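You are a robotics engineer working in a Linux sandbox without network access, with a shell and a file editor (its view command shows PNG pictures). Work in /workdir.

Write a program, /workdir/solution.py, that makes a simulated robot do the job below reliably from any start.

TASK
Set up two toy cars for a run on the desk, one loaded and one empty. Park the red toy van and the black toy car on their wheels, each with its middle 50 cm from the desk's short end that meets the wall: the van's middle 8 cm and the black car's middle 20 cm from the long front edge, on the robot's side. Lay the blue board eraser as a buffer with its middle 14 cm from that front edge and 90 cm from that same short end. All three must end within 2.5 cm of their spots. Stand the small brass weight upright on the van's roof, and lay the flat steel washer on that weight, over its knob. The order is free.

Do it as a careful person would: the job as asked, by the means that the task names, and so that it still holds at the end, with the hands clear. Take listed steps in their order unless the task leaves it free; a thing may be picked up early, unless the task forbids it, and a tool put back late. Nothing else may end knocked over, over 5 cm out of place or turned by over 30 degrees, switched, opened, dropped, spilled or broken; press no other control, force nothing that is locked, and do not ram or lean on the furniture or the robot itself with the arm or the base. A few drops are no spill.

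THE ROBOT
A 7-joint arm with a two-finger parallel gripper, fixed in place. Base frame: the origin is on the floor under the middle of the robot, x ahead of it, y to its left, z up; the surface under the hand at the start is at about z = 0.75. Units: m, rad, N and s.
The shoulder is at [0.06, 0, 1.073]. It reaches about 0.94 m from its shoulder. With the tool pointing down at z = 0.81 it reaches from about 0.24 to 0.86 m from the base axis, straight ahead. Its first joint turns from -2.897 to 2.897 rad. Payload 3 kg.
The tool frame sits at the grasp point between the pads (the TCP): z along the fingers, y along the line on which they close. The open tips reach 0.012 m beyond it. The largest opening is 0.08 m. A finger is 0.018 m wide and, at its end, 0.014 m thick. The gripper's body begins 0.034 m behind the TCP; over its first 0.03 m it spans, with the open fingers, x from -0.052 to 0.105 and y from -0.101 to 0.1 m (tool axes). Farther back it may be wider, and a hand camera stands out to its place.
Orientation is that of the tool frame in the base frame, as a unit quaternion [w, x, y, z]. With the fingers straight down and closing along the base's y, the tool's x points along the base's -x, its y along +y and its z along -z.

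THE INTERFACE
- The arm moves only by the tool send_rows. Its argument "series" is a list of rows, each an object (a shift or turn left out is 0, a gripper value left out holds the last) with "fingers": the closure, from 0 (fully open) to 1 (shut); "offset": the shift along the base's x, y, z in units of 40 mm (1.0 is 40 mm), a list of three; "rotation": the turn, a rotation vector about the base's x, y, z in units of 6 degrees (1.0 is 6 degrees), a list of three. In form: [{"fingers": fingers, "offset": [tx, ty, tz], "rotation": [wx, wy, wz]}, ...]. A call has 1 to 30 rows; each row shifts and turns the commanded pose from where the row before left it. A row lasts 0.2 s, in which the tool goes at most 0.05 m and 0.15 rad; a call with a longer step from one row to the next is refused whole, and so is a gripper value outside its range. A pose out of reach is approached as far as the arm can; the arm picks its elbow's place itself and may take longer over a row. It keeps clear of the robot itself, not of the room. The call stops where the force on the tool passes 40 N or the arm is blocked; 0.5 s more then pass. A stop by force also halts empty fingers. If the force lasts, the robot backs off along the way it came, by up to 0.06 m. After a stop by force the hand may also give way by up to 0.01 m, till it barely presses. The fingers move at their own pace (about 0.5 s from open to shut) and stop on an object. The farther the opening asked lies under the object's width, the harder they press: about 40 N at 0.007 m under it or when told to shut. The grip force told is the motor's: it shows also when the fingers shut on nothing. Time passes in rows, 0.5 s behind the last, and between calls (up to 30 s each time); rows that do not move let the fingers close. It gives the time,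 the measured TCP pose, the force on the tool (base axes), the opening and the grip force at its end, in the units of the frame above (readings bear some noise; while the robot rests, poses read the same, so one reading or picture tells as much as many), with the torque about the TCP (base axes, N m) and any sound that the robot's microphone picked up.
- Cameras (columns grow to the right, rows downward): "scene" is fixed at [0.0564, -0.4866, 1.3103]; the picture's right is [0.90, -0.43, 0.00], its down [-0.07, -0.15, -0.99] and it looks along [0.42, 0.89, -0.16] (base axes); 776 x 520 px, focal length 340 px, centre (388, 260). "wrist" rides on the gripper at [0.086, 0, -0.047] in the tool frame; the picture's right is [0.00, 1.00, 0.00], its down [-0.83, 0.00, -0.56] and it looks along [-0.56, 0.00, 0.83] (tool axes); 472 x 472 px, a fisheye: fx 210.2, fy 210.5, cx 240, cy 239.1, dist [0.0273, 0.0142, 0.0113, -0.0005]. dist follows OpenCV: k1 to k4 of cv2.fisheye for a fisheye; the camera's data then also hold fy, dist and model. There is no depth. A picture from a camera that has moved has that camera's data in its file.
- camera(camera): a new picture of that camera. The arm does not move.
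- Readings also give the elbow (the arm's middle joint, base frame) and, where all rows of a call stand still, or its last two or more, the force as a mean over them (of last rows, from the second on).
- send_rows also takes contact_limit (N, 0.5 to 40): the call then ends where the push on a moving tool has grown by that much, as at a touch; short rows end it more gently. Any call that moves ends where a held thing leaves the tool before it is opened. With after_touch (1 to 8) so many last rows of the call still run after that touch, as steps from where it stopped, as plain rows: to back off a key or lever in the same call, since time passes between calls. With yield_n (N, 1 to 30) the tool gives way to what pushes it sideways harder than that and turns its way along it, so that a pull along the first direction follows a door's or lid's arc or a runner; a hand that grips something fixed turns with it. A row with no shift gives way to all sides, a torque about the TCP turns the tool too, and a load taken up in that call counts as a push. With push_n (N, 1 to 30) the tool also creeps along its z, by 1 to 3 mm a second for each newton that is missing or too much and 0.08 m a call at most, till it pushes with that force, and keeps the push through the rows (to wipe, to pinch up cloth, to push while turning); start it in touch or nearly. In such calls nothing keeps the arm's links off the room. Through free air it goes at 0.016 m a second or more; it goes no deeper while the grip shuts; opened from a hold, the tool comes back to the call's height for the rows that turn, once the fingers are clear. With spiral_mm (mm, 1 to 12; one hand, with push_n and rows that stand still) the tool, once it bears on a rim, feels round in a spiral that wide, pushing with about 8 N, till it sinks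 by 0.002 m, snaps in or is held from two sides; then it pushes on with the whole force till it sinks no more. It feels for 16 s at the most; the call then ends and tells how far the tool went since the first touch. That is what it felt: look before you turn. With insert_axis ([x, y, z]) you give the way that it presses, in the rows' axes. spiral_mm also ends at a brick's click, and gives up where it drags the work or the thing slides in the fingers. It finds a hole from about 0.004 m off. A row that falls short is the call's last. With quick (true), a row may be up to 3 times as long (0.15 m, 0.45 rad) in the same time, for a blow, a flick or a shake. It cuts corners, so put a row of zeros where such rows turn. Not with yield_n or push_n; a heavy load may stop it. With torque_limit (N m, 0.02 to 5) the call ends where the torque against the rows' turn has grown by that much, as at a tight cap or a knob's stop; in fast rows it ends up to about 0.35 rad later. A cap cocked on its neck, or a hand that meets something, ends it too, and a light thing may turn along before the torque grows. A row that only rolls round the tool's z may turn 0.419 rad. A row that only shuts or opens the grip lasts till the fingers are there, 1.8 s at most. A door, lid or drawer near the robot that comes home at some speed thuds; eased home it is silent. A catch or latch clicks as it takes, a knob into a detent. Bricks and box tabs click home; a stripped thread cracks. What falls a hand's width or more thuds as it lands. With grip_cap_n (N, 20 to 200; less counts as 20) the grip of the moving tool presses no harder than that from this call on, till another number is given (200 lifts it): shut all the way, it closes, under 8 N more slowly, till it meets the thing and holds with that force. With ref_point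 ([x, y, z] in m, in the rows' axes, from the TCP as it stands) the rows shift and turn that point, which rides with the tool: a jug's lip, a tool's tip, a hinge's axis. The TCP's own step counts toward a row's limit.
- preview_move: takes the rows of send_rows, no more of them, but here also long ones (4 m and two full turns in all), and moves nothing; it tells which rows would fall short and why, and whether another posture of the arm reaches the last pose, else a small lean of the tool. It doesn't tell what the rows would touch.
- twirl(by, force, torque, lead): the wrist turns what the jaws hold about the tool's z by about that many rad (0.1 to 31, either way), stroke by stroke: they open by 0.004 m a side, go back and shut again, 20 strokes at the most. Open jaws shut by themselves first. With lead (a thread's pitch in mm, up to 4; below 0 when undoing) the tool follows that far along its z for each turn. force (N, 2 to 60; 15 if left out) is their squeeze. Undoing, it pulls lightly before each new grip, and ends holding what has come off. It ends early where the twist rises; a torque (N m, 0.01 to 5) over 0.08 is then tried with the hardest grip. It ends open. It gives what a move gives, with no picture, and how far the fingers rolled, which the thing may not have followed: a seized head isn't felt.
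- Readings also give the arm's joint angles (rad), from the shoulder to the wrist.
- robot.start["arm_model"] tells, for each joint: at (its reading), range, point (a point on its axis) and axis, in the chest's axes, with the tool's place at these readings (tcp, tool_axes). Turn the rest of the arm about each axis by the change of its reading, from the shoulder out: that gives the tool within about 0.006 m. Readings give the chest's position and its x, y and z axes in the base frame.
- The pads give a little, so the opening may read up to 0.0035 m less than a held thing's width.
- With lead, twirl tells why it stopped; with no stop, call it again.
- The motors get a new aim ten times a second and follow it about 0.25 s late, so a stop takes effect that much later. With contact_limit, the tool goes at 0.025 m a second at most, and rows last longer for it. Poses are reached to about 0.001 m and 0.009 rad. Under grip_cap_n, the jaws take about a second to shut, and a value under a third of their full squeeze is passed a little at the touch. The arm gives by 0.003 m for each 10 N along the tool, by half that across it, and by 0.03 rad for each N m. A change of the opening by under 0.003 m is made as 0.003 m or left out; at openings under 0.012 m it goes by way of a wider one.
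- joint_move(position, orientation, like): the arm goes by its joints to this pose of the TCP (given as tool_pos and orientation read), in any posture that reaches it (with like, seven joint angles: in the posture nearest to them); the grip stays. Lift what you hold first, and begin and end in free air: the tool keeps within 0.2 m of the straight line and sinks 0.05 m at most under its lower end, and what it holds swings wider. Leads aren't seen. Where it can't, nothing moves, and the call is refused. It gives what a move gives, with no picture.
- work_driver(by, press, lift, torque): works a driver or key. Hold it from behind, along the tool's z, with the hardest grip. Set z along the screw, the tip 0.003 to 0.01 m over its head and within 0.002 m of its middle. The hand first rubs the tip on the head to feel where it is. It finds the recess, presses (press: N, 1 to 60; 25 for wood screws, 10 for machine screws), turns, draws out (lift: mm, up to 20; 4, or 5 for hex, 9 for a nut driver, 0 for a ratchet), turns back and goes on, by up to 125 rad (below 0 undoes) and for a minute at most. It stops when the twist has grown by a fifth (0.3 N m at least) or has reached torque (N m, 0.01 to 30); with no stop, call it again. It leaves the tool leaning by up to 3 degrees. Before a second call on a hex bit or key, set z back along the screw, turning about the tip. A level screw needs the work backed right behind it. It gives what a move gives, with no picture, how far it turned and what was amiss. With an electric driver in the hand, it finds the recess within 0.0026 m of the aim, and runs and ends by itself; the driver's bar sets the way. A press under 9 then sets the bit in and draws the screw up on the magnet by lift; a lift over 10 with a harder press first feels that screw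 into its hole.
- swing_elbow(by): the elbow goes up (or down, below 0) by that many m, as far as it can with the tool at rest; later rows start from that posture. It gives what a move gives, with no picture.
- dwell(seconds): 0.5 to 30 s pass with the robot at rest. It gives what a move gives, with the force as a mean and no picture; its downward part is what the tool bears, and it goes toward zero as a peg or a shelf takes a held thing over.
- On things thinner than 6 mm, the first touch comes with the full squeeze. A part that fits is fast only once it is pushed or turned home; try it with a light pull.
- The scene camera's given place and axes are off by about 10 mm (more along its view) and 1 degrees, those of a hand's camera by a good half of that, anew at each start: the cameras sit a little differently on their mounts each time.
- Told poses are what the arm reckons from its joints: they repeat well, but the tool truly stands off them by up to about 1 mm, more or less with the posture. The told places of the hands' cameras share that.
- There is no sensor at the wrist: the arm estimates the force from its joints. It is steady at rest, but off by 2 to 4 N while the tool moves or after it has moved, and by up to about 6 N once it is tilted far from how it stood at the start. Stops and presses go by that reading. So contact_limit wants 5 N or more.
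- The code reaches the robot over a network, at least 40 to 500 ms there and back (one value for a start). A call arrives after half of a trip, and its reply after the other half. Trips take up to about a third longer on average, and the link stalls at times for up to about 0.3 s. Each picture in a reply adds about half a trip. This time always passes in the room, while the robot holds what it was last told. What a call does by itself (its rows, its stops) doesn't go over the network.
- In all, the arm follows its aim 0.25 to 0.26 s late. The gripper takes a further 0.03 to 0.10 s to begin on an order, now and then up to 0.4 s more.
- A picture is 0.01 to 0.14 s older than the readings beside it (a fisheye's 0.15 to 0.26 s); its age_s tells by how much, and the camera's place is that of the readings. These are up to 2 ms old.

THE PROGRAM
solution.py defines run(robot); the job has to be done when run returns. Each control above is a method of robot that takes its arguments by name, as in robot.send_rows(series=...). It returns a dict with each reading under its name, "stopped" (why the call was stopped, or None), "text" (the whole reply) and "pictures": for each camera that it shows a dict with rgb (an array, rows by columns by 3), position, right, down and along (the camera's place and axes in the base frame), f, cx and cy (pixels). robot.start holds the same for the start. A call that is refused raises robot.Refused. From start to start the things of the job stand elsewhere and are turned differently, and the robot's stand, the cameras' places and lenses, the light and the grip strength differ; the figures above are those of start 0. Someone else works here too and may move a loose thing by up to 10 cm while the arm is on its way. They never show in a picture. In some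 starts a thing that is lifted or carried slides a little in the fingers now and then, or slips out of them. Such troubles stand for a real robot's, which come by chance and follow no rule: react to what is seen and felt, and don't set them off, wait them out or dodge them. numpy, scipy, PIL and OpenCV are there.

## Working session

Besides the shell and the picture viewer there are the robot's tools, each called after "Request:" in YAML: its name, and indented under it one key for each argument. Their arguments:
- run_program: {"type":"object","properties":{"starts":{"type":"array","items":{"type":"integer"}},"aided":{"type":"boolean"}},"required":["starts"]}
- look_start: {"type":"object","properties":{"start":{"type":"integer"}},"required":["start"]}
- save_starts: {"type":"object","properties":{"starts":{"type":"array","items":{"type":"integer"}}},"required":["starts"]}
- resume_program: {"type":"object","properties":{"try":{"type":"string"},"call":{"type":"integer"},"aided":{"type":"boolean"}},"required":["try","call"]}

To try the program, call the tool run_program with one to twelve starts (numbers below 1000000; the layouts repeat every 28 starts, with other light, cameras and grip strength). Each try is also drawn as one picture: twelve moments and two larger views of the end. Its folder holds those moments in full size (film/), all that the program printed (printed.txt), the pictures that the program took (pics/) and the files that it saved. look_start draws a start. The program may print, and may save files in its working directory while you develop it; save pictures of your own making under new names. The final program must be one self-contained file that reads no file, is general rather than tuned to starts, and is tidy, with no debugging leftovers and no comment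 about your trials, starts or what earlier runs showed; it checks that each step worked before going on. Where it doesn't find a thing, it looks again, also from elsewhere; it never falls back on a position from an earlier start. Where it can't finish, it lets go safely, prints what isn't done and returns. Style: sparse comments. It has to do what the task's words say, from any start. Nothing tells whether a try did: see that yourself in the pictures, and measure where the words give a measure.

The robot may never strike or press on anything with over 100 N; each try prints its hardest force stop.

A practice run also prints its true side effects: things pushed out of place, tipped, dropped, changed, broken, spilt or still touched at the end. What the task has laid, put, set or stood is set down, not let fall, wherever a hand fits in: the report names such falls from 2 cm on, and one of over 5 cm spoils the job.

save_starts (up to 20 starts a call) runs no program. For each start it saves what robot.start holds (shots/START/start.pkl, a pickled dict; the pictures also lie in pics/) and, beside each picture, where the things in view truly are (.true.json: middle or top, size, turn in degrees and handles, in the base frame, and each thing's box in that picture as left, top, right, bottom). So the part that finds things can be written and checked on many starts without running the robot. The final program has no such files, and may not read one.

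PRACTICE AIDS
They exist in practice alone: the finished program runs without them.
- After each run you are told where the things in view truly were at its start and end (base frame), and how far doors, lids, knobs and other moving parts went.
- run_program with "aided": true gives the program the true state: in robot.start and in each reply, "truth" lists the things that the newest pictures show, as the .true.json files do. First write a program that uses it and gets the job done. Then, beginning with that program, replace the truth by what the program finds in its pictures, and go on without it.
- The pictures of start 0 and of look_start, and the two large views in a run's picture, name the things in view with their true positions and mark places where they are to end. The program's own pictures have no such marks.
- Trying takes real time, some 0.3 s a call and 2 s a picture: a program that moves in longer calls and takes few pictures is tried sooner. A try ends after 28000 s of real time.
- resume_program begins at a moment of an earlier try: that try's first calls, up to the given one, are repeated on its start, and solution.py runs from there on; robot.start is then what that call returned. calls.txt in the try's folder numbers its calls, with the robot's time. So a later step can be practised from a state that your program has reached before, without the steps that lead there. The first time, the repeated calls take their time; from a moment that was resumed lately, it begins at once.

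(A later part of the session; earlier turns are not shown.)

```bash
cd /workdir && ls && wc -l src/*.py && cat mk.sh && cat src/a_view.py src/b_desk.py src/c_spot.py
```

```text
dev.py
devhook.py
exp_t.py
mk.sh
pics
proto1.py
proto2.py
proto3.py
runs
shots
solution.py
src
start0
t_cal.py
t_crop.py
t_cue.py
t_desk.py
t_fit.py
t_fixed.py
t_fuse.py
t_h.py
t_hand.py
t_lens.py
t_order.py
t_ov.py
t_pad.py
t_pose.py
t_room.py
t_route.py
t_shape.py
t_spot.py
t_stack.py
t_w.py
tmp
  204 src/a_view.py
   55 src/b_desk.py
   84 src/c_spot.py
  152 src/d_fit.py
  137 src/e_room.py
  107 src/f_arm.py
  510 src/g_job.py
 1249 total
#!/bin/bash
# mk.sh [dev]
python - "$@" <<'P'
import glob,sys
s='\n\n'.join(open(f).read() for f in sorted(glob.glob('/workdir/src/*.py')))
for a in sys.argv[1:]: s+=open('/workdir/'+('devhook.py' if a=='dev' else a)).read()
open('/workdir/solution.py','w').write(s); compile(s,'solution.py','exec'); print(len(s.splitlines()),'lines')
P
import itertools

import cv2
import numpy as np
from scipy import ndimage
from scipy.optimize import least_squares, minimize
from scipy.sparse import csr_matrix
from scipy.sparse.csgraph import dijkstra
from scipy.spatial.transform import Rotation

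TOP = 0.75
TIP = 0.012
LENS = np.array([0.0857, 0.0, -0.0467])


def heading(deg):
    return np.array([np.cos(np.radians(deg)), np.sin(np.radians(deg))])


def bearing(vec):
    return float(np.degrees(np.arctan2(vec[1], vec[0])))


def wrap(deg, about=0.0, period=360.0):
    return (deg - about + period / 2) % period - period / 2 + about


def spin(deg):
    return Rotation.from_euler("z", deg, degrees=True).as_matrix()


def attitude(yaw, tilt=0.0):
    """Tool axes: the camera looks toward `yaw`, and `tilt` leans the hand that way."""
    return Rotation.from_euler("ZY", [yaw, tilt], degrees=True).as_matrix() @ np.diag([-1.0, 1.0, -1.0])


def from_quaternion(q):
    return Rotation.from_quat([q[1], q[2], q[3], q[0]]).as_matrix()


def corners(xs, ys, zs):
    return np.array(list(itertools.product(xs, ys, zs)), float)


def lifted(xy, z):
    xy = np.asarray(xy, float)
    return np.concatenate([xy, np.broadcast_to(z, xy.shape[:-1])[..., None]], -1)


def blur(image, sigma):
    return cv2.GaussianBlur(image, (0, 0), sigma)


def ramp(x, zero, one):
    return np.clip((x - zero) / (one - zero), 0, 1)


def grid(centre, half_x, half_y, step, yaw=0.0):
    """Points of a level raster; columns run along `yaw`."""
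    nx, ny = round(half_x / step), round(half_y / step)
    a, b = np.meshgrid(np.arange(-nx, nx + 1) * step, np.arange(-ny, ny + 1) * step)
    return np.asarray(centre[:2]) + a[..., None] * heading(yaw) + b[..., None] * heading(yaw + 90)


class View:
    """A wrist picture. `mount` is the shared correction of the camera's place and turn."""

    def __init__(self, picture, reading, mount, shift):
        self.rgb = blur(picture["rgb"].astype(np.float32), 0.6)
        self.focal = np.array([picture["f"], picture["fy"]])
        self.centre = np.array([picture["cx"], picture["cy"]])
        self.dist = np.asarray(picture["dist"], float)
        axes = np.array([picture["right"], picture["down"], picture["along"]]).T
        self.told_axes = Rotation.from_matrix(axes).as_matrix()
        self.told_place = picture["position"] + shift
        self.mount = mount
        self.tcp = np.array(reading["tool_pos"])
        self.tool = from_quaternion(reading["orientation"])
        self.opening = reading["gripper_width"]
        self.clear = self.find_clear()
        self.classify()

    def pose(self, mount=None):
        mount = self.mount if mount is None else mount
        return (self.told_place + self.told_axes @ mount[:3],
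                self.told_axes @ Rotation.from_rotvec(mount[3:]).as_matrix())

    def distort(self, angle):
        return angle * (1 + angle ** 2 * np.polyval(self.dist[::-1], angle ** 2))

    def project(self, points):
        place, axes = self.pose()
        d = (points - place) @ axes
        r = np.maximum(np.hypot(d[..., 0], d[..., 1]), 1e-9)
        scale = self.distort(np.arctan2(r, d[..., 2])) / r
        return (self.centre + self.focal * d[..., :2] * scale[..., None]).astype(np.float32)

    def rays(self, pixels):
        d = (pixels - self.centre) / self.focal
        r = np.maximum(np.linalg.norm(d, axis=-1), 1e-9)
        angles = np.linspace(0, 1.6, 800)
        angle = np.interp(r, self.distort(angles), angles)
        return lifted(d * (np.sin(angle) / r)[..., None], np.cos(angle))

    def land(self, rays, z=TOP, mount=None):
        place, axes = self.pose(mount)
        d = rays @ axes.T
        return place[:2] + d[..., :2] * ((z - place[2]) / np.minimum(d[..., 2], -1e-3))[..., None]

    def sample(self, image, points):
        px = self.project(points)
        return cv2.remap(image, px[..., 0], px[..., 1], cv2.INTER_LINEAR)

    def find_clear(self):
        """1 where the picture shows the room, 0 on the hand and outside the lens's circle."""
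        rows, cols = self.rgb.shape[:2]
        mask = np.zeros((rows, cols), np.uint8)
        cv2.circle(mask, tuple(int(c) for c in self.centre), int(1.12 * self.focal[0]), 1, -1)
        mask[:3] = mask[:, :3] = mask[:, -3:] = 0
        pad = 0.002 if self.mount.any() else 0.009
        for side in (-1, 1):
            inner = self.opening / 2 - pad
            finger = np.vstack([
                corners([-0.009 - pad, 0.009 + pad], side * (inner + np.array([0, 0.015 + 2 * pad])), [TIP + pad, -0.008]),
                corners([-0.011 - pad, 0.011 + pad], side * (inner + np.array([0, 0.030 + 2 * pad])), [-0.022, -0.036])])
            outline = cv2.convexHull(self.project(self.tcp + finger @ self.tool.T))
            cv2.fillConvexPoly(mask, outline.astype(np.int32), 0)
        edge = corners([0.022], np.linspace(-0.11, 0.11, 23), [-0.034 + pad])
        line = self.project(self.tcp + edge @ self.tool.T)
        cv2.fillPoly(mask, [np.vstack([line, [cols, line[-1, 1]], [cols, rows], [0, rows], [0, line[0, 1]]]).astype(np.int32)], 0)
        return mask.astype(np.float32)

    def classify(self):
        """Colours are taken relative to the desk's wood, which evens out light and colour cast."""
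        log = np.log(self.rgb + 8)
        red, blue = log[..., 0] - log[..., 1], log[..., 1] - log[..., 2]
        usable = (self.clear > 0) & (self.rgb.max(-1) < 250) & (self.rgb[..., 0] > 90)
        woody = usable & (red > 0.08) & (red < 0.42) & (blue > 0.08) & (blue < 0.45)
        wood = np.median(log[woody], 0) if woody.sum() > 500 else np.log([208.0, 170.0, 136.0])
        self.log = log
        self.light = log[..., 1] - wood[1]
        self.red = red - (wood[0] - wood[1])
        self.yellow = blue - (wood[1] - wood[2])
        self.warmth = ((self.rgb[..., 0] - self.rgb[..., 2]) / (np.exp(wood[0]) - np.exp(wood[2]))).astype(np.float32)
        self.plain = (ramp(np.abs(self.red - 0.0), 0.3, 0.2) * ramp(np.abs(self.yellow), 0.4, 0.3)
                      * ramp(self.light, -0.7, -0.5)).astype(np.float32)


def grain(view, points, step):
    """The fine pattern of the desk's top in a raster, and where it can be trusted."""
    ok = view.sample(view.clear * view.plain, lifted(points, TOP)) > 0.9
    place = view.pose()[0]
    ok &= np.linalg.norm(points - place[:2], axis=-1) < 1.3 * (place[2] - TOP)
    ok = cv2.erode(ok.astype(np.uint8), np.ones((7, 7), np.uint8)) > 0
    grey = view.sample(view.log.mean(-1), lifted(points, TOP))
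    fine = blur(grey, 0.0008 / step) - blur(grey, 0.0035 / step)
    return fine / np.sqrt(blur(fine * fine, 0.012 / step) + 1e-5), ok


def match_patches(a, b, size, search):
    """Pixel pairs that show the same wood, each with the sharpness of its match."""
    (fine_a, ok_a), (fine_b, ok_b) = a, b
    whole = cv2.erode((ok_a & ok_b).astype(np.uint8), np.ones((2 * size + 1,) * 2, np.uint8))
    far = size + search
    found = []
    for r, c in np.argwhere(whole[far:-far:size, far:-far:size]) * size + far:
        score = cv2.matchTemplate(fine_b[r - far:r + far + 1, c - far:c + far + 1],
                                  fine_a[r - size:r + size + 1, c - size:c + size + 1], cv2.TM_CCOEFF_NORMED)
        _, best, _, (i, j) = cv2.minMaxLoc(score)
        if best < 0.4 or min(i, j) == 0 or max(i, j) == 2 * search:
            continue
        s = score[j - 1:j + 2, i - 1:i + 2]
        cross = (s[0, 2] + s[2, 0] - s[0, 0] - s[2, 2]) / 4
        curve = np.array([[2 * s[1, 1] - s[1, 0] - s[1, 2], cross], [cross, 2 * s[1, 1] - s[0, 1] - s[2, 1]]])
        values, vectors = np.linalg.eigh(curve)
        if values[0] > 1e-4:
            shift = np.linalg.solve(curve, [(s[1, 2] - s[1, 0]) / 2, (s[2, 1] - s[0, 1]) / 2])
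            weight = vectors * np.sqrt(values / values[1]) @ vectors.T * best
            found.append(([c, r], [c + i - search, r + j - search] + np.clip(shift, -1, 1), weight))
    return found


def calibrate(views, points, step, on_top):
    """Find how the camera sits on its mount from the wood seen with the hand turned different ways."""
    mount = views[0].mount
    spread = np.array([0.006] * 3 + [0.012] * 3)
    origin, along, across = points[0, 0], points[0, 1] - points[0, 0], points[1, 0] - points[0, 0]
    for size, search, scale in ((24, 26, 0.003), (18, 8, 0.001), (14, 3, 0.0004), (14, 3, 0.0003)):
        rasters = [(fine, ok & on_top) for fine, ok in (grain(v, points, step) for v in views)]
        pairs = []
        for i, j in itertools.combinations(range(len(views)), 2):
            found = match_patches(rasters[i], rasters[j], size, search)
            if found:
                at_i, at_j, weight = (np.array(x) for x in zip(*found))
                rays = [views[k].rays(views[k].project(lifted(origin + at[:, :1] * along + at[:, 1:] * across, TOP)))
                        for k, at in ((i, at_i), (j, at_j))]
                pairs.append((views[i], views[j], *rays, weight @ np.array([along, across]) / step))

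        def misfit(m):
            gaps = [np.einsum("nij,nj->ni", w, a.land(ra, TOP, m) - b.land(rb, TOP, m)).ravel()
                    for a, b, ra, rb, w in pairs]
            return np.concatenate(gaps + [m / spread * scale])

        mount[:] = least_squares(misfit, mount, loss="cauchy", f_scale=scale, x_scale=spread).x
class Desk:
    """Desk coordinates: u from the end at the wall, v from the front edge."""

    def __init__(self, corner, yaw):
        self.corner, self.yaw = np.asarray(corner, float), yaw
        self.axes = np.array([heading(yaw), heading(yaw + 90)])

    def point(self, u, v):
        return self.corner + np.array([u, v]) @ self.axes

    def coords(self, xy):
        return (np.asarray(xy)[..., :2] - self.corner) @ self.axes.T


def warmth_map(views, points, z):
    total, weight = 0, 0
    for view in views:
        place = view.pose()[0]
        slant = np.linalg.norm(points - place[:2], axis=-1) / (place[2] - z)
        w = (view.sample(view.clear, lifted(points, z)) > 0.99) * (slant < 2) / (0.3 + slant ** 2) ** 2
        total = total + w * np.clip(view.sample(view.warmth, lifted(points, z)), 0, 1.3)
        weight = weight + w
    return np.where(weight > 0, total / np.maximum(weight, 1e-9), np.nan)


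def rise(warmth, width, least):
    """For each row of a raster, how much more like wood the rows after it are than those before."""
    step = ndimage.correlate1d(warmth, np.r_[-np.ones(width), 0, np.ones(width)] / width, axis=0, cval=np.nan, mode="constant")
    seen = np.isfinite(step).sum(1)
    return np.nansum(step, 1) / np.maximum(seen, least)


def find_front_edge(views, near=None):
    """The desk's long edge as (direction along it, distance from the base axis, strength)."""
    step = 0.004 if near is None else 0.001
    yaws = np.arange(-150, -20, 1.5) if near is None else near[0] + np.arange(-2.4, 2.5, 0.15)
    middle, half = (0.45, 0.32) if near is None else (near[1], 0.04)
    best = (0, 0, -1)
    for yaw in yaws:
        points = grid(middle * heading(yaw + 90), 0.6, 0.01, 0.01, yaw)[1] + \
            np.arange(-half, half, step)[:, None, None] * heading(yaw + 90)
        score = rise(warmth_map(views, points, TOP - 0.011), 4, 50)
        if score.max() > best[2]:
            best = (float(yaw), middle - half + step * score.argmax(), float(score.max()))
    return best


def find_end(views, yaw, distance):
    """The desk's end on the robot's left as (place along the front edge, strength)."""
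    places = np.arange(-1.0, -0.1, 0.002)
    across = np.arange(0.03, 0.26, 0.005)
    points = places[:, None, None] * heading(yaw) + (distance + across)[None, :, None] * heading(yaw + 90)
    warmth = warmth_map(views, points, TOP - 0.006)
    score = np.minimum(rise(warmth, 3, 30), rise(warmth, 25, 30) + 0.2)
    return float(places[score.argmax()]), float(score.max())
VAN, CAR, ERASER, WEIGHT, WASHER = "red van", "black car", "eraser", "brass weight", "washer"
SIZE = {VAN: (0.076, 0.030, 0.024), CAR: (0.076, 0.030, 0.020), ERASER: (0.110, 0.045, 0.028),
        WEIGHT: (0.016, 0.016, 0.0167), WASHER: (0.024, 0.024, 0.0025)}
ROUND = (WEIGHT, WASHER)


def likeness(view, name):
    """For each pixel, how well its colour suits the thing."""
    if name == VAN:
        return ramp(view.red, 0.2, 0.55)
    if name == ERASER:
        return ramp(view.red, -0.35, -0.6) * ramp(view.yellow, -0.25, -0.45)
    if name == WEIGHT:
        return ramp(view.yellow - 1.5 * np.clip(view.red, -0.2, 0.5), 0.0, 0.45) * ramp(view.warmth, 0.3, 0.6)
    grey = ramp(view.warmth, 0.75, 0.2)
    if name == WASHER:
        return grey
    tinted = np.maximum(ramp(view.yellow, -0.42, -0.58), ramp(view.red, 0.3, 0.6))
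    return grey * (0.3 + 0.7 * ramp(view.light, -0.3, -0.8)) * (1 - tinted)


def fuse(views, images, points, z, most=1.6):
    """The images laid on a level raster, steep sights counting most; NaN where none sees it."""
    total, weight = 0, 0
    for view, image in zip(views, images):
        place = view.pose()[0]
        slant = np.linalg.norm(points - place[:2], axis=-1) / (place[2] - z)
        value, clear = np.moveaxis(view.sample(np.dstack([image, view.clear]).astype(np.float32), lifted(points, z)), -1, 0)
        w = (clear > 0.99) * (slant < most) / (0.5 + slant ** 2) ** 2
        total, weight = total + w * value, weight + w
    return np.where(weight > 0, total / np.maximum(weight, 1e-9), np.nan).astype(np.float32)


def average(image, region):
    return cv2.filter2D(image, -1, (region / region.sum()).astype(np.float32), borderType=cv2.BORDER_REPLICATE)


def match_block(image, step, length, width, yaw):
    a, b = np.moveaxis(grid([0, 0], 0.07, 0.07, step, -yaw), -1, 0)
    inside = (np.abs(a) < length / 2 - 0.002) & (np.abs(b) < width / 2 - 0.002)
    halves = [average(image, inside & (a * s >= 0)) for s in (-1, 1)]
    sides = [average(image, (np.abs(a) < length / 2) & (np.abs(b * s - width / 2 - 0.007) < 0.004)) for s in (-1, 1)]
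    ends = average(image, (np.abs(np.abs(a) - length / 2 - 0.007) < 0.004) & (np.abs(b) < width / 2))
    return (np.minimum(*halves) + sum(halves)) / 3 - 0.5 * np.maximum(*sides) - 0.25 * sum(sides) - 0.5 * ends


def match_round(image, step, name):
    a, b = np.moveaxis(grid([0, 0], 0.022, 0.022, step), -1, 0)
    r = np.hypot(a, b)
    sectors = [a * x + b * y > 0.7 * r for x, y in map(heading, range(0, 360, 45))]
    if name == WEIGHT:
        around = np.sort([average(image, s & (r > 0.012) & (r < 0.02)) for s in sectors], 0)
        return average(image, r < 0.0075) - 0.7 * around[-1] - 0.7 * around[-3]
    ring = np.array([average(image, s & (r > 0.0075) & (r < 0.011)) for s in sectors])
    around = np.array([average(image, s & (r > 0.0135) & (r < 0.017)) for s in sectors])
    return np.minimum(ring.min(0) - average(image, r < 0.005), np.sort(ring - around, 0)[2])


def sprawling(mask, step):
    """Where the mask belongs to a patch much too long for the weight, such as a measuring tape."""
    labels, _ = ndimage.label(ndimage.binary_dilation(mask, iterations=round(0.004 / step)))
    lengths = [step * np.hypot(*labels[box].shape) for box in ndimage.find_objects(labels)]
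    return np.r_[0, lengths][labels] > 0.07


def spot(name, views, points, allowed, floor=TOP):
    """The likeliest place for the thing on a raster."""
    along = points[0, 1] - points[0, 0]
    step = np.linalg.norm(along)
    level = floor + (0.85 if name in (ERASER, WASHER) else 0.55) * SIZE[name][2]
    image = fuse(views, [likeness(v, name) for v in views], points, level)
    seen = cv2.erode(np.isfinite(image).astype(np.uint8), np.ones((9, 9), np.uint8)) > 0
    image = np.nan_to_num(image)
    if name == WEIGHT:
        seen &= ~sprawling(image > 0.6, step)
    if name in ROUND:
        yaws, scores = [0], match_round(image, step, name)[None]
    else:
        yaws = np.arange(0, 180, 7.5)
        scores = np.array([match_block(image, step, *SIZE[name][:2], yaw) for yaw in yaws])
    best = np.where(allowed & seen, scores.max(0), -1)
    row, col = np.unravel_index(best.argmax(), best.shape)
    yaw = yaws[scores[:, row, col].argmax()] + bearing(along)
    return Thing(name, [*points[row, col], floor + SIZE[name][2] / 2], yaw, score=float(best[row, col]))
```

```bash
cd /workdir && cat src/d_fit.py src/e_room.py src/f_arm.py
```

```text
def disc(radius, z):
    return lifted(radius * heading(np.arange(0, 360, 12)).T, z)


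def slab(length, width, radius, z, shift=0.0):
    core = np.array([length / 2 - radius, width / 2 - radius])
    rim = heading(np.arange(0.1, 360, 14.99)).T
    sides = corners(np.linspace(-core[0], core[0], 9), [-width / 2, width / 2], [0])[:, :2]
    ends = corners([-length / 2, length / 2], np.linspace(-core[1], core[1], 5), [0])[:, :2]
    return lifted(np.vstack([np.sign(rim) * core + radius * rim, sides, ends]) + [shift, 0], z)


# Convex parts about each thing's middle; -1 marks a hole.
SHAPE = {
    VAN: [(1, np.vstack([slab(0.073, 0.0255, 0.007, -0.009), slab(0.0755, 0.029, 0.007, -0.0037),
                         slab(0.036, 0.018, 0.003, 0.0115, -0.0135)]))],
    CAR: [(1, np.vstack([slab(0.074, 0.0273, 0.006, -0.007), slab(0.071, 0.0273, 0.006, 0.004),
                         slab(0.020, 0.020, 0.003, 0.0095)]))],
    ERASER: [(1, np.vstack([slab(0.109, 0.044, 0.002, -0.014), slab(0.109, 0.043, 0.006, 0.010)]))],
    WEIGHT: [(1, np.vstack([disc(0.0076, -0.0083), disc(0.0076, 0.0013)])),
             (1, np.vstack([disc(0.0051, 0.0054), disc(0.0043, 0.0077)]))],
    WASHER: [(1, np.vstack([disc(0.0119, -0.00125), disc(0.0119, 0.00125)])), (-1, disc(0.0062, 0.0006))],
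}


class Thing:
    """A thing's pose: its middle, then yaw, pitch and roll in degrees."""

    def __init__(self, name, place, yaw=0.0, pitch=0.0, roll=0.0, score=0.0):
        self.name, self.score = name, score
        self.place = np.array(place, float)
        self.yaw, self.pitch, self.roll = yaw, pitch, roll
        self.axes = Rotation.from_euler("ZYX", [yaw, pitch, roll], degrees=True).as_matrix()
        self.xy = self.place[:2]
        self.lean = float(np.degrees(np.arccos(np.clip(self.axes[2, 2], -1, 1))))
        self.aloft = bool(self.place[2] > TOP + 0.02)

    def parts(self):
        return [(sign, self.place + points @ self.axes.T) for sign, points in SHAPE[self.name]]

    def points(self):
        return np.vstack([points for _, points in self.parts()])

    def distance(self, other):
        return np.linalg.norm(self.xy - other.xy)


def standing(name, xy, yaw=0.0, floor=TOP):
    return Thing(name, [*xy, floor + SIZE[name][2] / 2], yaw)


def best_of(things):
    return max(things, key=lambda thing: thing.score)


def silhouette(view, name):
    """High on the thing and low on what lies around it."""
    if name == WEIGHT:
        return likeness(view, name)
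    if name == WASHER:
        return ramp(-view.red - view.yellow, -0.15, 0.5)
    return np.maximum(ramp(0.5 * np.abs(view.red) - view.yellow, 0.05, 0.4), ramp(view.light, -0.5, -1.0))


def outline(view, points):
    """Evenly spaced pixels on a convex part's outline, their outward directions and the outline's length."""
    hull = cv2.convexHull(view.project(points))[:, 0]
    hull = np.vstack([hull, hull[:1]])
    run = np.r_[0, np.cumsum(np.linalg.norm(np.diff(hull, axis=0), axis=1))]
    marks = np.linspace(0, run[-1], 64, endpoint=False)
    line = np.stack([np.interp(marks, run, hull[:, k]) for k in (0, 1)], 1)
    tangent = np.roll(line, -1, 0) - np.roll(line, 1, 0)
    return line, tangent[:, ::-1] * [1, -1] / np.maximum(np.linalg.norm(tangent, axis=1), 1e-6)[:, None], run[-1]


def outline_contrast(view, image, thing, swell=0.0):
    """How sharply the picture changes across the thing's outline."""
    parts = [(sign, *outline(view, points)) for sign, points in thing.parts()]
    total = weight = 0
    for sign, line, outward, length in parts:
        shown = np.full(len(line), length)
        for _, other, normals, _ in parts:
            if other is not line and sign > 0:
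                shown *= ramp((line @ normals.T - (other * normals).sum(1)).max(1), -1.0, 1.0)
        px = line + (np.array([-4, -2, -1, 1, 2, 4]) + sign * swell)[:, None, None] * outward
        values = ndimage.map_coordinates(image, [px[..., 1], px[..., 0]], order=1, cval=np.nan)
        total += sign * shown @ np.nan_to_num(np.array([1, 2, 3, -3, -2, -1]) / 6 @ values)
        weight += shown.sum()
    return total / weight


def fit(guess, views, free):
    """Move the guess till its outline lies on the pictures' edges; `free` picks from x, y, z, yaw, pitch, roll."""
    images = [np.where(v.clear > 0, silhouette(v, guess.name), np.nan) for v in views]
    start = np.r_[guess.place, guess.yaw, guess.pitch, guess.roll]
    units = np.diag([0.001, 0.001, 0.001, 3.0, 4.0, 4.0])[list(free)]

    def posed(x, score=0.0):
        state = start + x[:-1] @ units
        return Thing(guess.name, state[:3], *state[3:], score)

    def cost(x):
        thing = posed(x)
        return 0.01 * x[-1] ** 2 - np.mean([outline_contrast(v, image, thing, x[-1]) for v, image in zip(views, images)])

    seeds = [np.r_[a, b, np.zeros(len(free) - 1)] for a in range(-6, 7, 2) for b in range(-6, 7, 2)]
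    x = min(seeds, key=cost)
    for size in (1.5, 0.7):
        simplex = np.vstack([x, x + size * np.eye(len(x))])
        best = minimize(cost, x, method="Nelder-Mead", options=dict(initial_simplex=simplex, xatol=0.03, fatol=1e-4))
        x = best.x
    return posed(x, -best.fun)


def mean_over(name, views, thing, xs, ys, z):
    """How well a patch, given in the thing's own axes, has the colour of `name`."""
    points = thing.place + corners(xs, ys, [z])[None] @ thing.axes.T
    return float(np.mean([v.sample(likeness(v, name), points) for v in views]))


def shows_brass(views, thing, z):
    return mean_over(WEIGHT, views, thing, [-0.002, 0.002], [-0.002, 0.002], z) > 0.5


def facing(van, views):
    """The same van with its yaw toward its bonnet: the windscreen is neither red nor brass."""
    ahead, behind = (sum(mean_over(name, views, van, s * np.linspace(0.005, 0.013, 5), [-0.005, 0, 0.005], 0.009)
                         for name in (VAN, WEIGHT)) for s in (1, -1))
    return van if ahead < behind else fit(standing(VAN, van.xy, van.yaw + 180), views, (0, 1, 3))


def is_over(block, xy, margin=0.0):
    return bool(block) and all(np.abs((xy - block.xy) @ block.axes[:2, :2]) < np.array(SIZE[block.name][:2]) / 2 + margin)


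def measure(guess, views, van):
    """The pose that best explains close pictures of a thing near the guess."""
    name, xy = guess.name, guess.xy
    if name == WASHER:
        poses = [fit(standing(name, xy), views[:1], (0, 1))]
        if len(views) > 1:
            leans = ((0, 0), (25, 0), (-25, 0), (0, 25), (0, -25))
            free = best_of(fit(Thing(name, [*xy, TOP + z], 0, *lean), views, (0, 1, 2, 4, 5))
                           for z in (0.005, 0.022, 0.036) for lean in leans)
            poses = [free] if free.place[2] > TOP + 0.004 else poses
    elif name == WEIGHT:
        floor = TOP + SIZE[VAN][2] * is_over(van, xy)
        poses = [fit(standing(name, xy, 0, floor), views, (0, 1))]
        poses += [fit(Thing(name, [*xy, floor + 0.008], turn, 90), views, (0, 1, 3)) for turn in range(0, 360, 45)]
    else:
        poses = [fit(standing(name, xy, guess.yaw + turn), views, (0, 1, 3)) for turn in (-6, 0, 6)]
    return facing(best_of(poses), views) if name == VAN else best_of(poses)
CELL = 0.004
CLUTTER = 0.025
HEADROOM = 0.006
CARRY = 0.012
RIM = 0.032


def span(a, b, step):
    return np.linspace(a, b, int(np.ceil(abs(b - a) / step)) + 1)


def hand_points(opening):
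    """Points on the underside of the hand, in tool axes."""
    parts = [corners([-0.032, 0, 0.032], span(-0.102, 0.102, 0.016), [-0.034]),
             corners([-0.032, 0.032], span(-0.102, 0.102, 0.03), [-0.07, -0.1]),
             corners(span(0.05, 0.105, 0.015), [-0.016, 0, 0.016], [-0.034]),
             corners([-0.052], span(-0.05, 0.05, 0.02), [-0.055, -0.1]),
             disc(0.05, -0.13)[::2], disc(0.085, -0.17)[::2]]
    for side in (-1, 1):
        parts.append(corners([-0.009, 0, 0.009], side * (opening / 2 + np.array([0, 0.007, 0.014])), [TIP]))
        parts.append(corners([-0.011, 0, 0.011], [side * (opening / 2 + 0.026)], [-0.015]))
    return np.vstack(parts)


def strain(place, yaw, tilt):
    """By how many metres a tool pose asks too much of the arm's length or of its last joint; 0 in reach."""
    along = attitude(yaw, tilt)[:, 2]
    wrist = place - 0.207 * along
    radial = np.arctan2(wrist[..., 1], wrist[..., 0])
    arm = wrist - lifted(0.06 * np.stack([np.cos(radial), np.sin(radial)], -1), 1.073)
    length = np.hypot(arm @ along, np.linalg.norm(np.cross(arm, along), axis=-1) - 0.088)
    twist = np.abs(yaw - np.degrees(radial) - 45) - 160
    return np.maximum(length - 0.708, 0) + np.maximum(0.3 - length, 0) + 0.002 * np.maximum(twist, 0)


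class Room:
    """Heights over the desk: its clutter as surveyed, and the job's things as last seen."""

    def __init__(self, desk, views):
        self.desk = desk
        self.points = grid(desk.point(0.76, 0.28), 0.76, 0.44, CELL, desk.yaw)
        self.origin = desk.coords(self.points[0, 0])
        self.u, self.v = np.moveaxis(desk.coords(self.points), -1, 0)
        wood = [ramp(np.abs(v.red), 0.2, 0.1) * ramp(np.abs(v.yellow), 0.3, 0.15) * v.plain for v in views]
        clutter = ~(fuse(views, wood, self.points, TOP + 0.003, 2.0) > 0.25) & (self.v > RIM + 0.004) & (self.u > 0.04)
        may_rise = ndimage.binary_dilation(clutter, iterations=3) | (self.v > 0.5)
        self.fixed = np.maximum(np.where(clutter, CLUTTER, -1), self.carve(views, may_rise)).astype(np.float32)

    def carve(self, views, may_rise):
        """Tall things are dark: keep the places in the air that look dark from every side."""
        darks = [cv2.morphologyEx((v.light < -0.45).astype(np.float32), cv2.MORPH_CLOSE, np.ones((9, 9))) for v in views]
        levels = np.arange(0.05, 0.2, 0.01)
        solid = []
        for level in levels:
            seen = dark = 0
            for view, image in zip(views, darks):
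                value, clear = np.moveaxis(view.sample(np.dstack([image, view.clear]), lifted(self.points, TOP + level)), -1, 0)
                seen, dark = seen + (clear > 0.99), dark + (clear > 0.99) * value
            solid.append((seen >= 3) & (dark > 0.85 * seen) & may_rise & (self.v > 0.1))
        solid = ndimage.binary_opening(np.array(solid), np.ones((3, 3, 3)))
        return np.where(solid, levels[:, None, None] + 0.01, -1).max(0)

    def erase(self, thing):
        """Take one of the job's things out of the fixed clutter."""
        self.fixed[self.footprint(thing, 0.005)] = -1
        clutter = self.fixed > 0
        self.fixed[self.footprint(thing, 0.014) & ~ndimage.binary_opening(clutter, np.ones((3, 3)))] = -1

    def cells(self, xy):
        at = np.rint((self.desk.coords(xy) - self.origin) / CELL).astype(int)
        return np.clip(at[..., 1], 0, self.u.shape[0] - 1), np.clip(at[..., 0], 0, self.u.shape[1] - 1)

    def footprint(self, thing, margin=0.0):
        mask = np.zeros(self.u.shape, np.uint8)
        rows, cols = self.cells(thing.points())
        cv2.fillConvexPoly(mask, cv2.convexHull(np.stack([cols, rows], 1).astype(np.int32)), 1)
        return cv2.distanceTransform(1 - mask, cv2.DIST_L2, 5) * CELL <= margin

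    def heights(self, things, margin):
        heights = self.fixed.copy()
        for thing in things:
            area = self.footprint(thing)
            heights[area] = np.maximum(heights[area], thing.points()[:, 2].max() - TOP)
        reach = np.linalg.norm(grid([0, 0], margin, margin, CELL), axis=-1) <= margin + CELL / 4
        return cv2.dilate(heights, reach.astype(np.uint8))

    def lift(self, heights, points):
        """How far these points would have to rise to clear everything."""
        return (heights[self.cells(points)] + HEADROOM - (points[..., 2] - TOP)).max(-1)

    def route(self, things, body, start, end, rolls):
        """Tool poses that take the hand and its load low over the desk, from just above `start` to above `end`."""
        place, (yaw, tilt) = start[:3], start[3:]
        step = 2 * CELL
        here, there = self.desk.coords(place), self.desk.coords(end)
        low = np.floor((np.minimum(np.minimum(here, there) - 0.15, [9, 0.04]) - here) / step)
        high = np.ceil((np.maximum(here, there) + 0.15 - here) / step)
        lattice = here + step * np.stack(np.meshgrid(np.arange(low[0], high[0] + 1), np.arange(low[1], high[1] + 1)), -1)
        xy, v = self.desk.corner + lattice @ self.desk.axes, lattice[..., 1]
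        turns = round((end[3] - yaw) / 15)
        yaws = yaw + 15.0 * np.arange(min(turns, 0) - 6, max(turns, 0) + 7)
        maps = [np.pad(self.heights(things, margin), 100, mode="edge") for margin in (0.004, 0.016)]
        row, col = np.rint((lattice[0, 0] - self.origin)[::-1] / CELL).astype(int) + 100
        lifts = np.full((2, len(yaws), *v.shape), CARRY)
        costs = np.zeros(lifts.shape[1:])
        for k, angle in enumerate(yaws):
            points = body @ attitude(angle, tilt).T
            shifts = np.rint(points[:, :2] @ self.desk.axes.T / CELL).astype(int) + [col, row]
            for (c, r), z in zip(shifts, points[:, 2] + place[2] - TOP):
                for lift, heights in zip(lifts[:, k], maps):
                    np.maximum(lift, heights[r:r + 2 * len(v):2, c:c + 2 * v.shape[1]:2] + HEADROOM - z, out=lift)
            askew = abs(np.sin(np.radians(angle - self.desk.yaw))) * rolls
            costs[k] = 1 + askew + (6 + 6 * askew) * ramp(v, 0.085, 0.03) + 3000 * strain(lifted(xy, place[2]), angle, tilt)
        first = (6 - min(turns, 0), -int(low[1]), -int(low[0]))
        lifts[0][first] = CARRY
        extra = (lifts - CARRY) / 0.02
        costs += 4 * extra[0] + extra[0] ** 2 + 1.5 * extra[1]
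        last = (first[0] + turns, *np.rint((there - lattice[0, 0])[::-1] / step).astype(int))
        k, r, c = cheapest_way(costs, first, last)
        way = np.column_stack([xy[r, c], ndimage.maximum_filter1d(lifts[0][k, r, c], 5), yaws[k]])
        way = np.vstack([way[:1], ndimage.uniform_filter1d(way, 3, axis=0), [*end[:2], way[-1, 2], end[3]]])
        way[0, 2] = way[1, 2]
        return np.column_stack([way + [0, 0, place[2], 0], np.full(len(way), tilt)])


def cheapest_way(costs, first, last):
    """Indices of the cheapest chain of neighbouring cells through layers of cost."""
    index = np.arange(costs.size).reshape(costs.shape)
    links = [(index[:-1], index[1:], 1.5), (index[:, :-1], index[:, 1:], 1.0), (index[:, :, :-1], index[:, :, 1:], 1.0),
             (index[:, :-1, :-1], index[:, 1:, 1:], 1.42), (index[:, :-1, 1:], index[:, 1:, :-1], 1.42)]
    a, b, length = (np.concatenate([np.broadcast_to(link[i], link[0].shape).ravel() for link in links]) for i in range(3))
    graph = csr_matrix((length * (costs.flat[a] + costs.flat[b]), (a, b)), (costs.size,) * 2)
    previous = dijkstra(graph, directed=False, indices=index[last], return_predecessors=True)[1]
    chain = [index[first]]
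    while chain[-1] != index[last]:
        chain.append(previous[chain[-1]])
    return np.unravel_index(chain, costs.shape)
class Mishap(Exception):
    """A step went wrong; things have to be looked at anew."""


class Arm:
    """Every move starts from the measured pose. A pose is x, y, z, yaw and tilt."""

    def __init__(self, robot):
        self.robot = robot
        self.mount = np.zeros(6)
        self.shifts = []
        self.load = None
        self.shut = False
        self.note(robot.start)

    def note(self, reading):
        self.reading = reading
        self.place = np.array(reading["tool_pos"])
        self.axes = from_quaternion(reading["orientation"])
        self.opening = reading["gripper_width"]
        self.yaw = wrap(bearing(self.axes[:, 1]) - 90, bearing(self.place) - np.degrees(reading["joint angles"][6]))
        self.tilt = float(np.degrees(np.arcsin(self.axes[2, 0])))
        self.pose = np.r_[self.place, self.yaw, self.tilt]

    def send(self, rows, **limits):
        self.note(self.robot.send_rows(series=rows, **limits))
        stopped = self.reading["stopped"]
        if self.load and (self.opening < 0.8 * self.load or "left the tool" in (stopped or "")):
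            self.load = None
            raise Mishap("it slipped from the fingers")
        return not stopped

    def follow(self, poses, step=0.035, **limits):
        """Go through the poses; False where the arm was stopped."""
        path = [self.pose]
        for pose in poses:
            leg = pose - path[-1]
            count = max(1, int(np.ceil(max(np.linalg.norm(leg[:3]) / step, np.linalg.norm(leg[3:]) / 6.5))))
            path.extend(np.linspace(path[-1], pose, count + 1)[1:])
        path = np.array(path + [path[-1]])
        axes = Rotation.from_matrix([self.axes] + [attitude(*pose[3:]) for pose in path[1:]])
        turns = (axes[1:] * axes[:-1].inv()).as_rotvec(degrees=True)
        turns /= np.maximum(1, np.linalg.norm(turns, axis=1, keepdims=True) / 8.4)
        rows = [{"offset": (shift / 0.04).tolist(), "rotation": (turn / 6).tolist()}
                for shift, turn in zip(np.diff(path[:, :3], axis=0), turns)]
        return all(self.send(rows[k:k + 30], **limits) for k in range(0, len(rows), 30))

    def move(self, *poses, step=0.035, **limits):
        if not self.follow(poses, step, **limits):
            raise Mishap("the arm was stopped")

    def settle(self, pose, within=0.0006):
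        for _ in range(5):
            off = np.abs(self.pose - pose)
            if np.hypot(*off[:2]) < within and off[2] < 0.002 and off[3] < 1.5:
                break
            self.move(pose, step=0.005)
        if np.linalg.norm(self.place - pose[:3]) > 0.004:
            raise Mishap("the arm does not get there")

    def rise(self, by, step=0.01):
        self.move(self.pose + [0, 0, by, 0, 0], step=step)

    def lower(self, pose, step=0.001, force=5):
        """Go down with care; True where something was touched."""
        return not self.follow([pose], step, contact_limit=force)

    def grip(self, opening):
        self.load, self.shut = None, opening == 0
        self.send([{"fingers": float(np.clip(1 - opening / 0.08, 0, 1))}, {}, {}])

    def raise_elbow(self):
        if abs(self.reading["joint angles"][2]) > 0.3:
            self.note(self.robot.swing_elbow(by=0.3))

    def look(self, picture=None):
        picture = picture or self.robot.camera(camera="wrist")["pictures"]["wrist"]
        self.shifts.append(self.place + self.axes @ LENS - picture["position"])
        return View(picture, self.reading, self.mount, np.median(self.shifts[:12], 0))


class Hold:
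    """A thing in the fingers, given in tool axes; the pads centre it between them."""

    def __init__(self, thing, pose, opening):
        tool = attitude(*pose[3:])
        self.name, self.opening = thing.name, opening
        self.middle = (thing.place - pose[:3]) @ tool * [1, 0, 1]
        self.axes = tool.T @ thing.axes
        self.points = self.middle + (thing.points() - thing.place) @ tool

    def body(self, gap=0.0):
        return np.vstack([self.points, hand_points(self.opening + 2 * gap)])

    def pose(self, xy, floor, yaw, tilt):
        """The tool pose that rests the thing on this floor with its middle over `xy`."""
        tool = attitude(yaw, tilt)
        return np.r_[xy - (tool @ self.middle)[:2], floor - (self.points @ tool[2]).min(), yaw, tilt]

    def below(self, pose):
        """The thing as it would stand on the desk under a hand at this pose."""
        tool = attitude(*pose[3:])
        return standing(self.name, pose[:2] + (tool @ self.middle)[:2], bearing(tool @ self.axes[:, 0]))

    def seat(self, view):
        """Where a picture shows a flat thing in the fingers."""
        return (fit(Thing(self.name, view.tcp + view.tool @ self.middle), [view], (0, 1)).place - view.tcp) @ view.tool
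```

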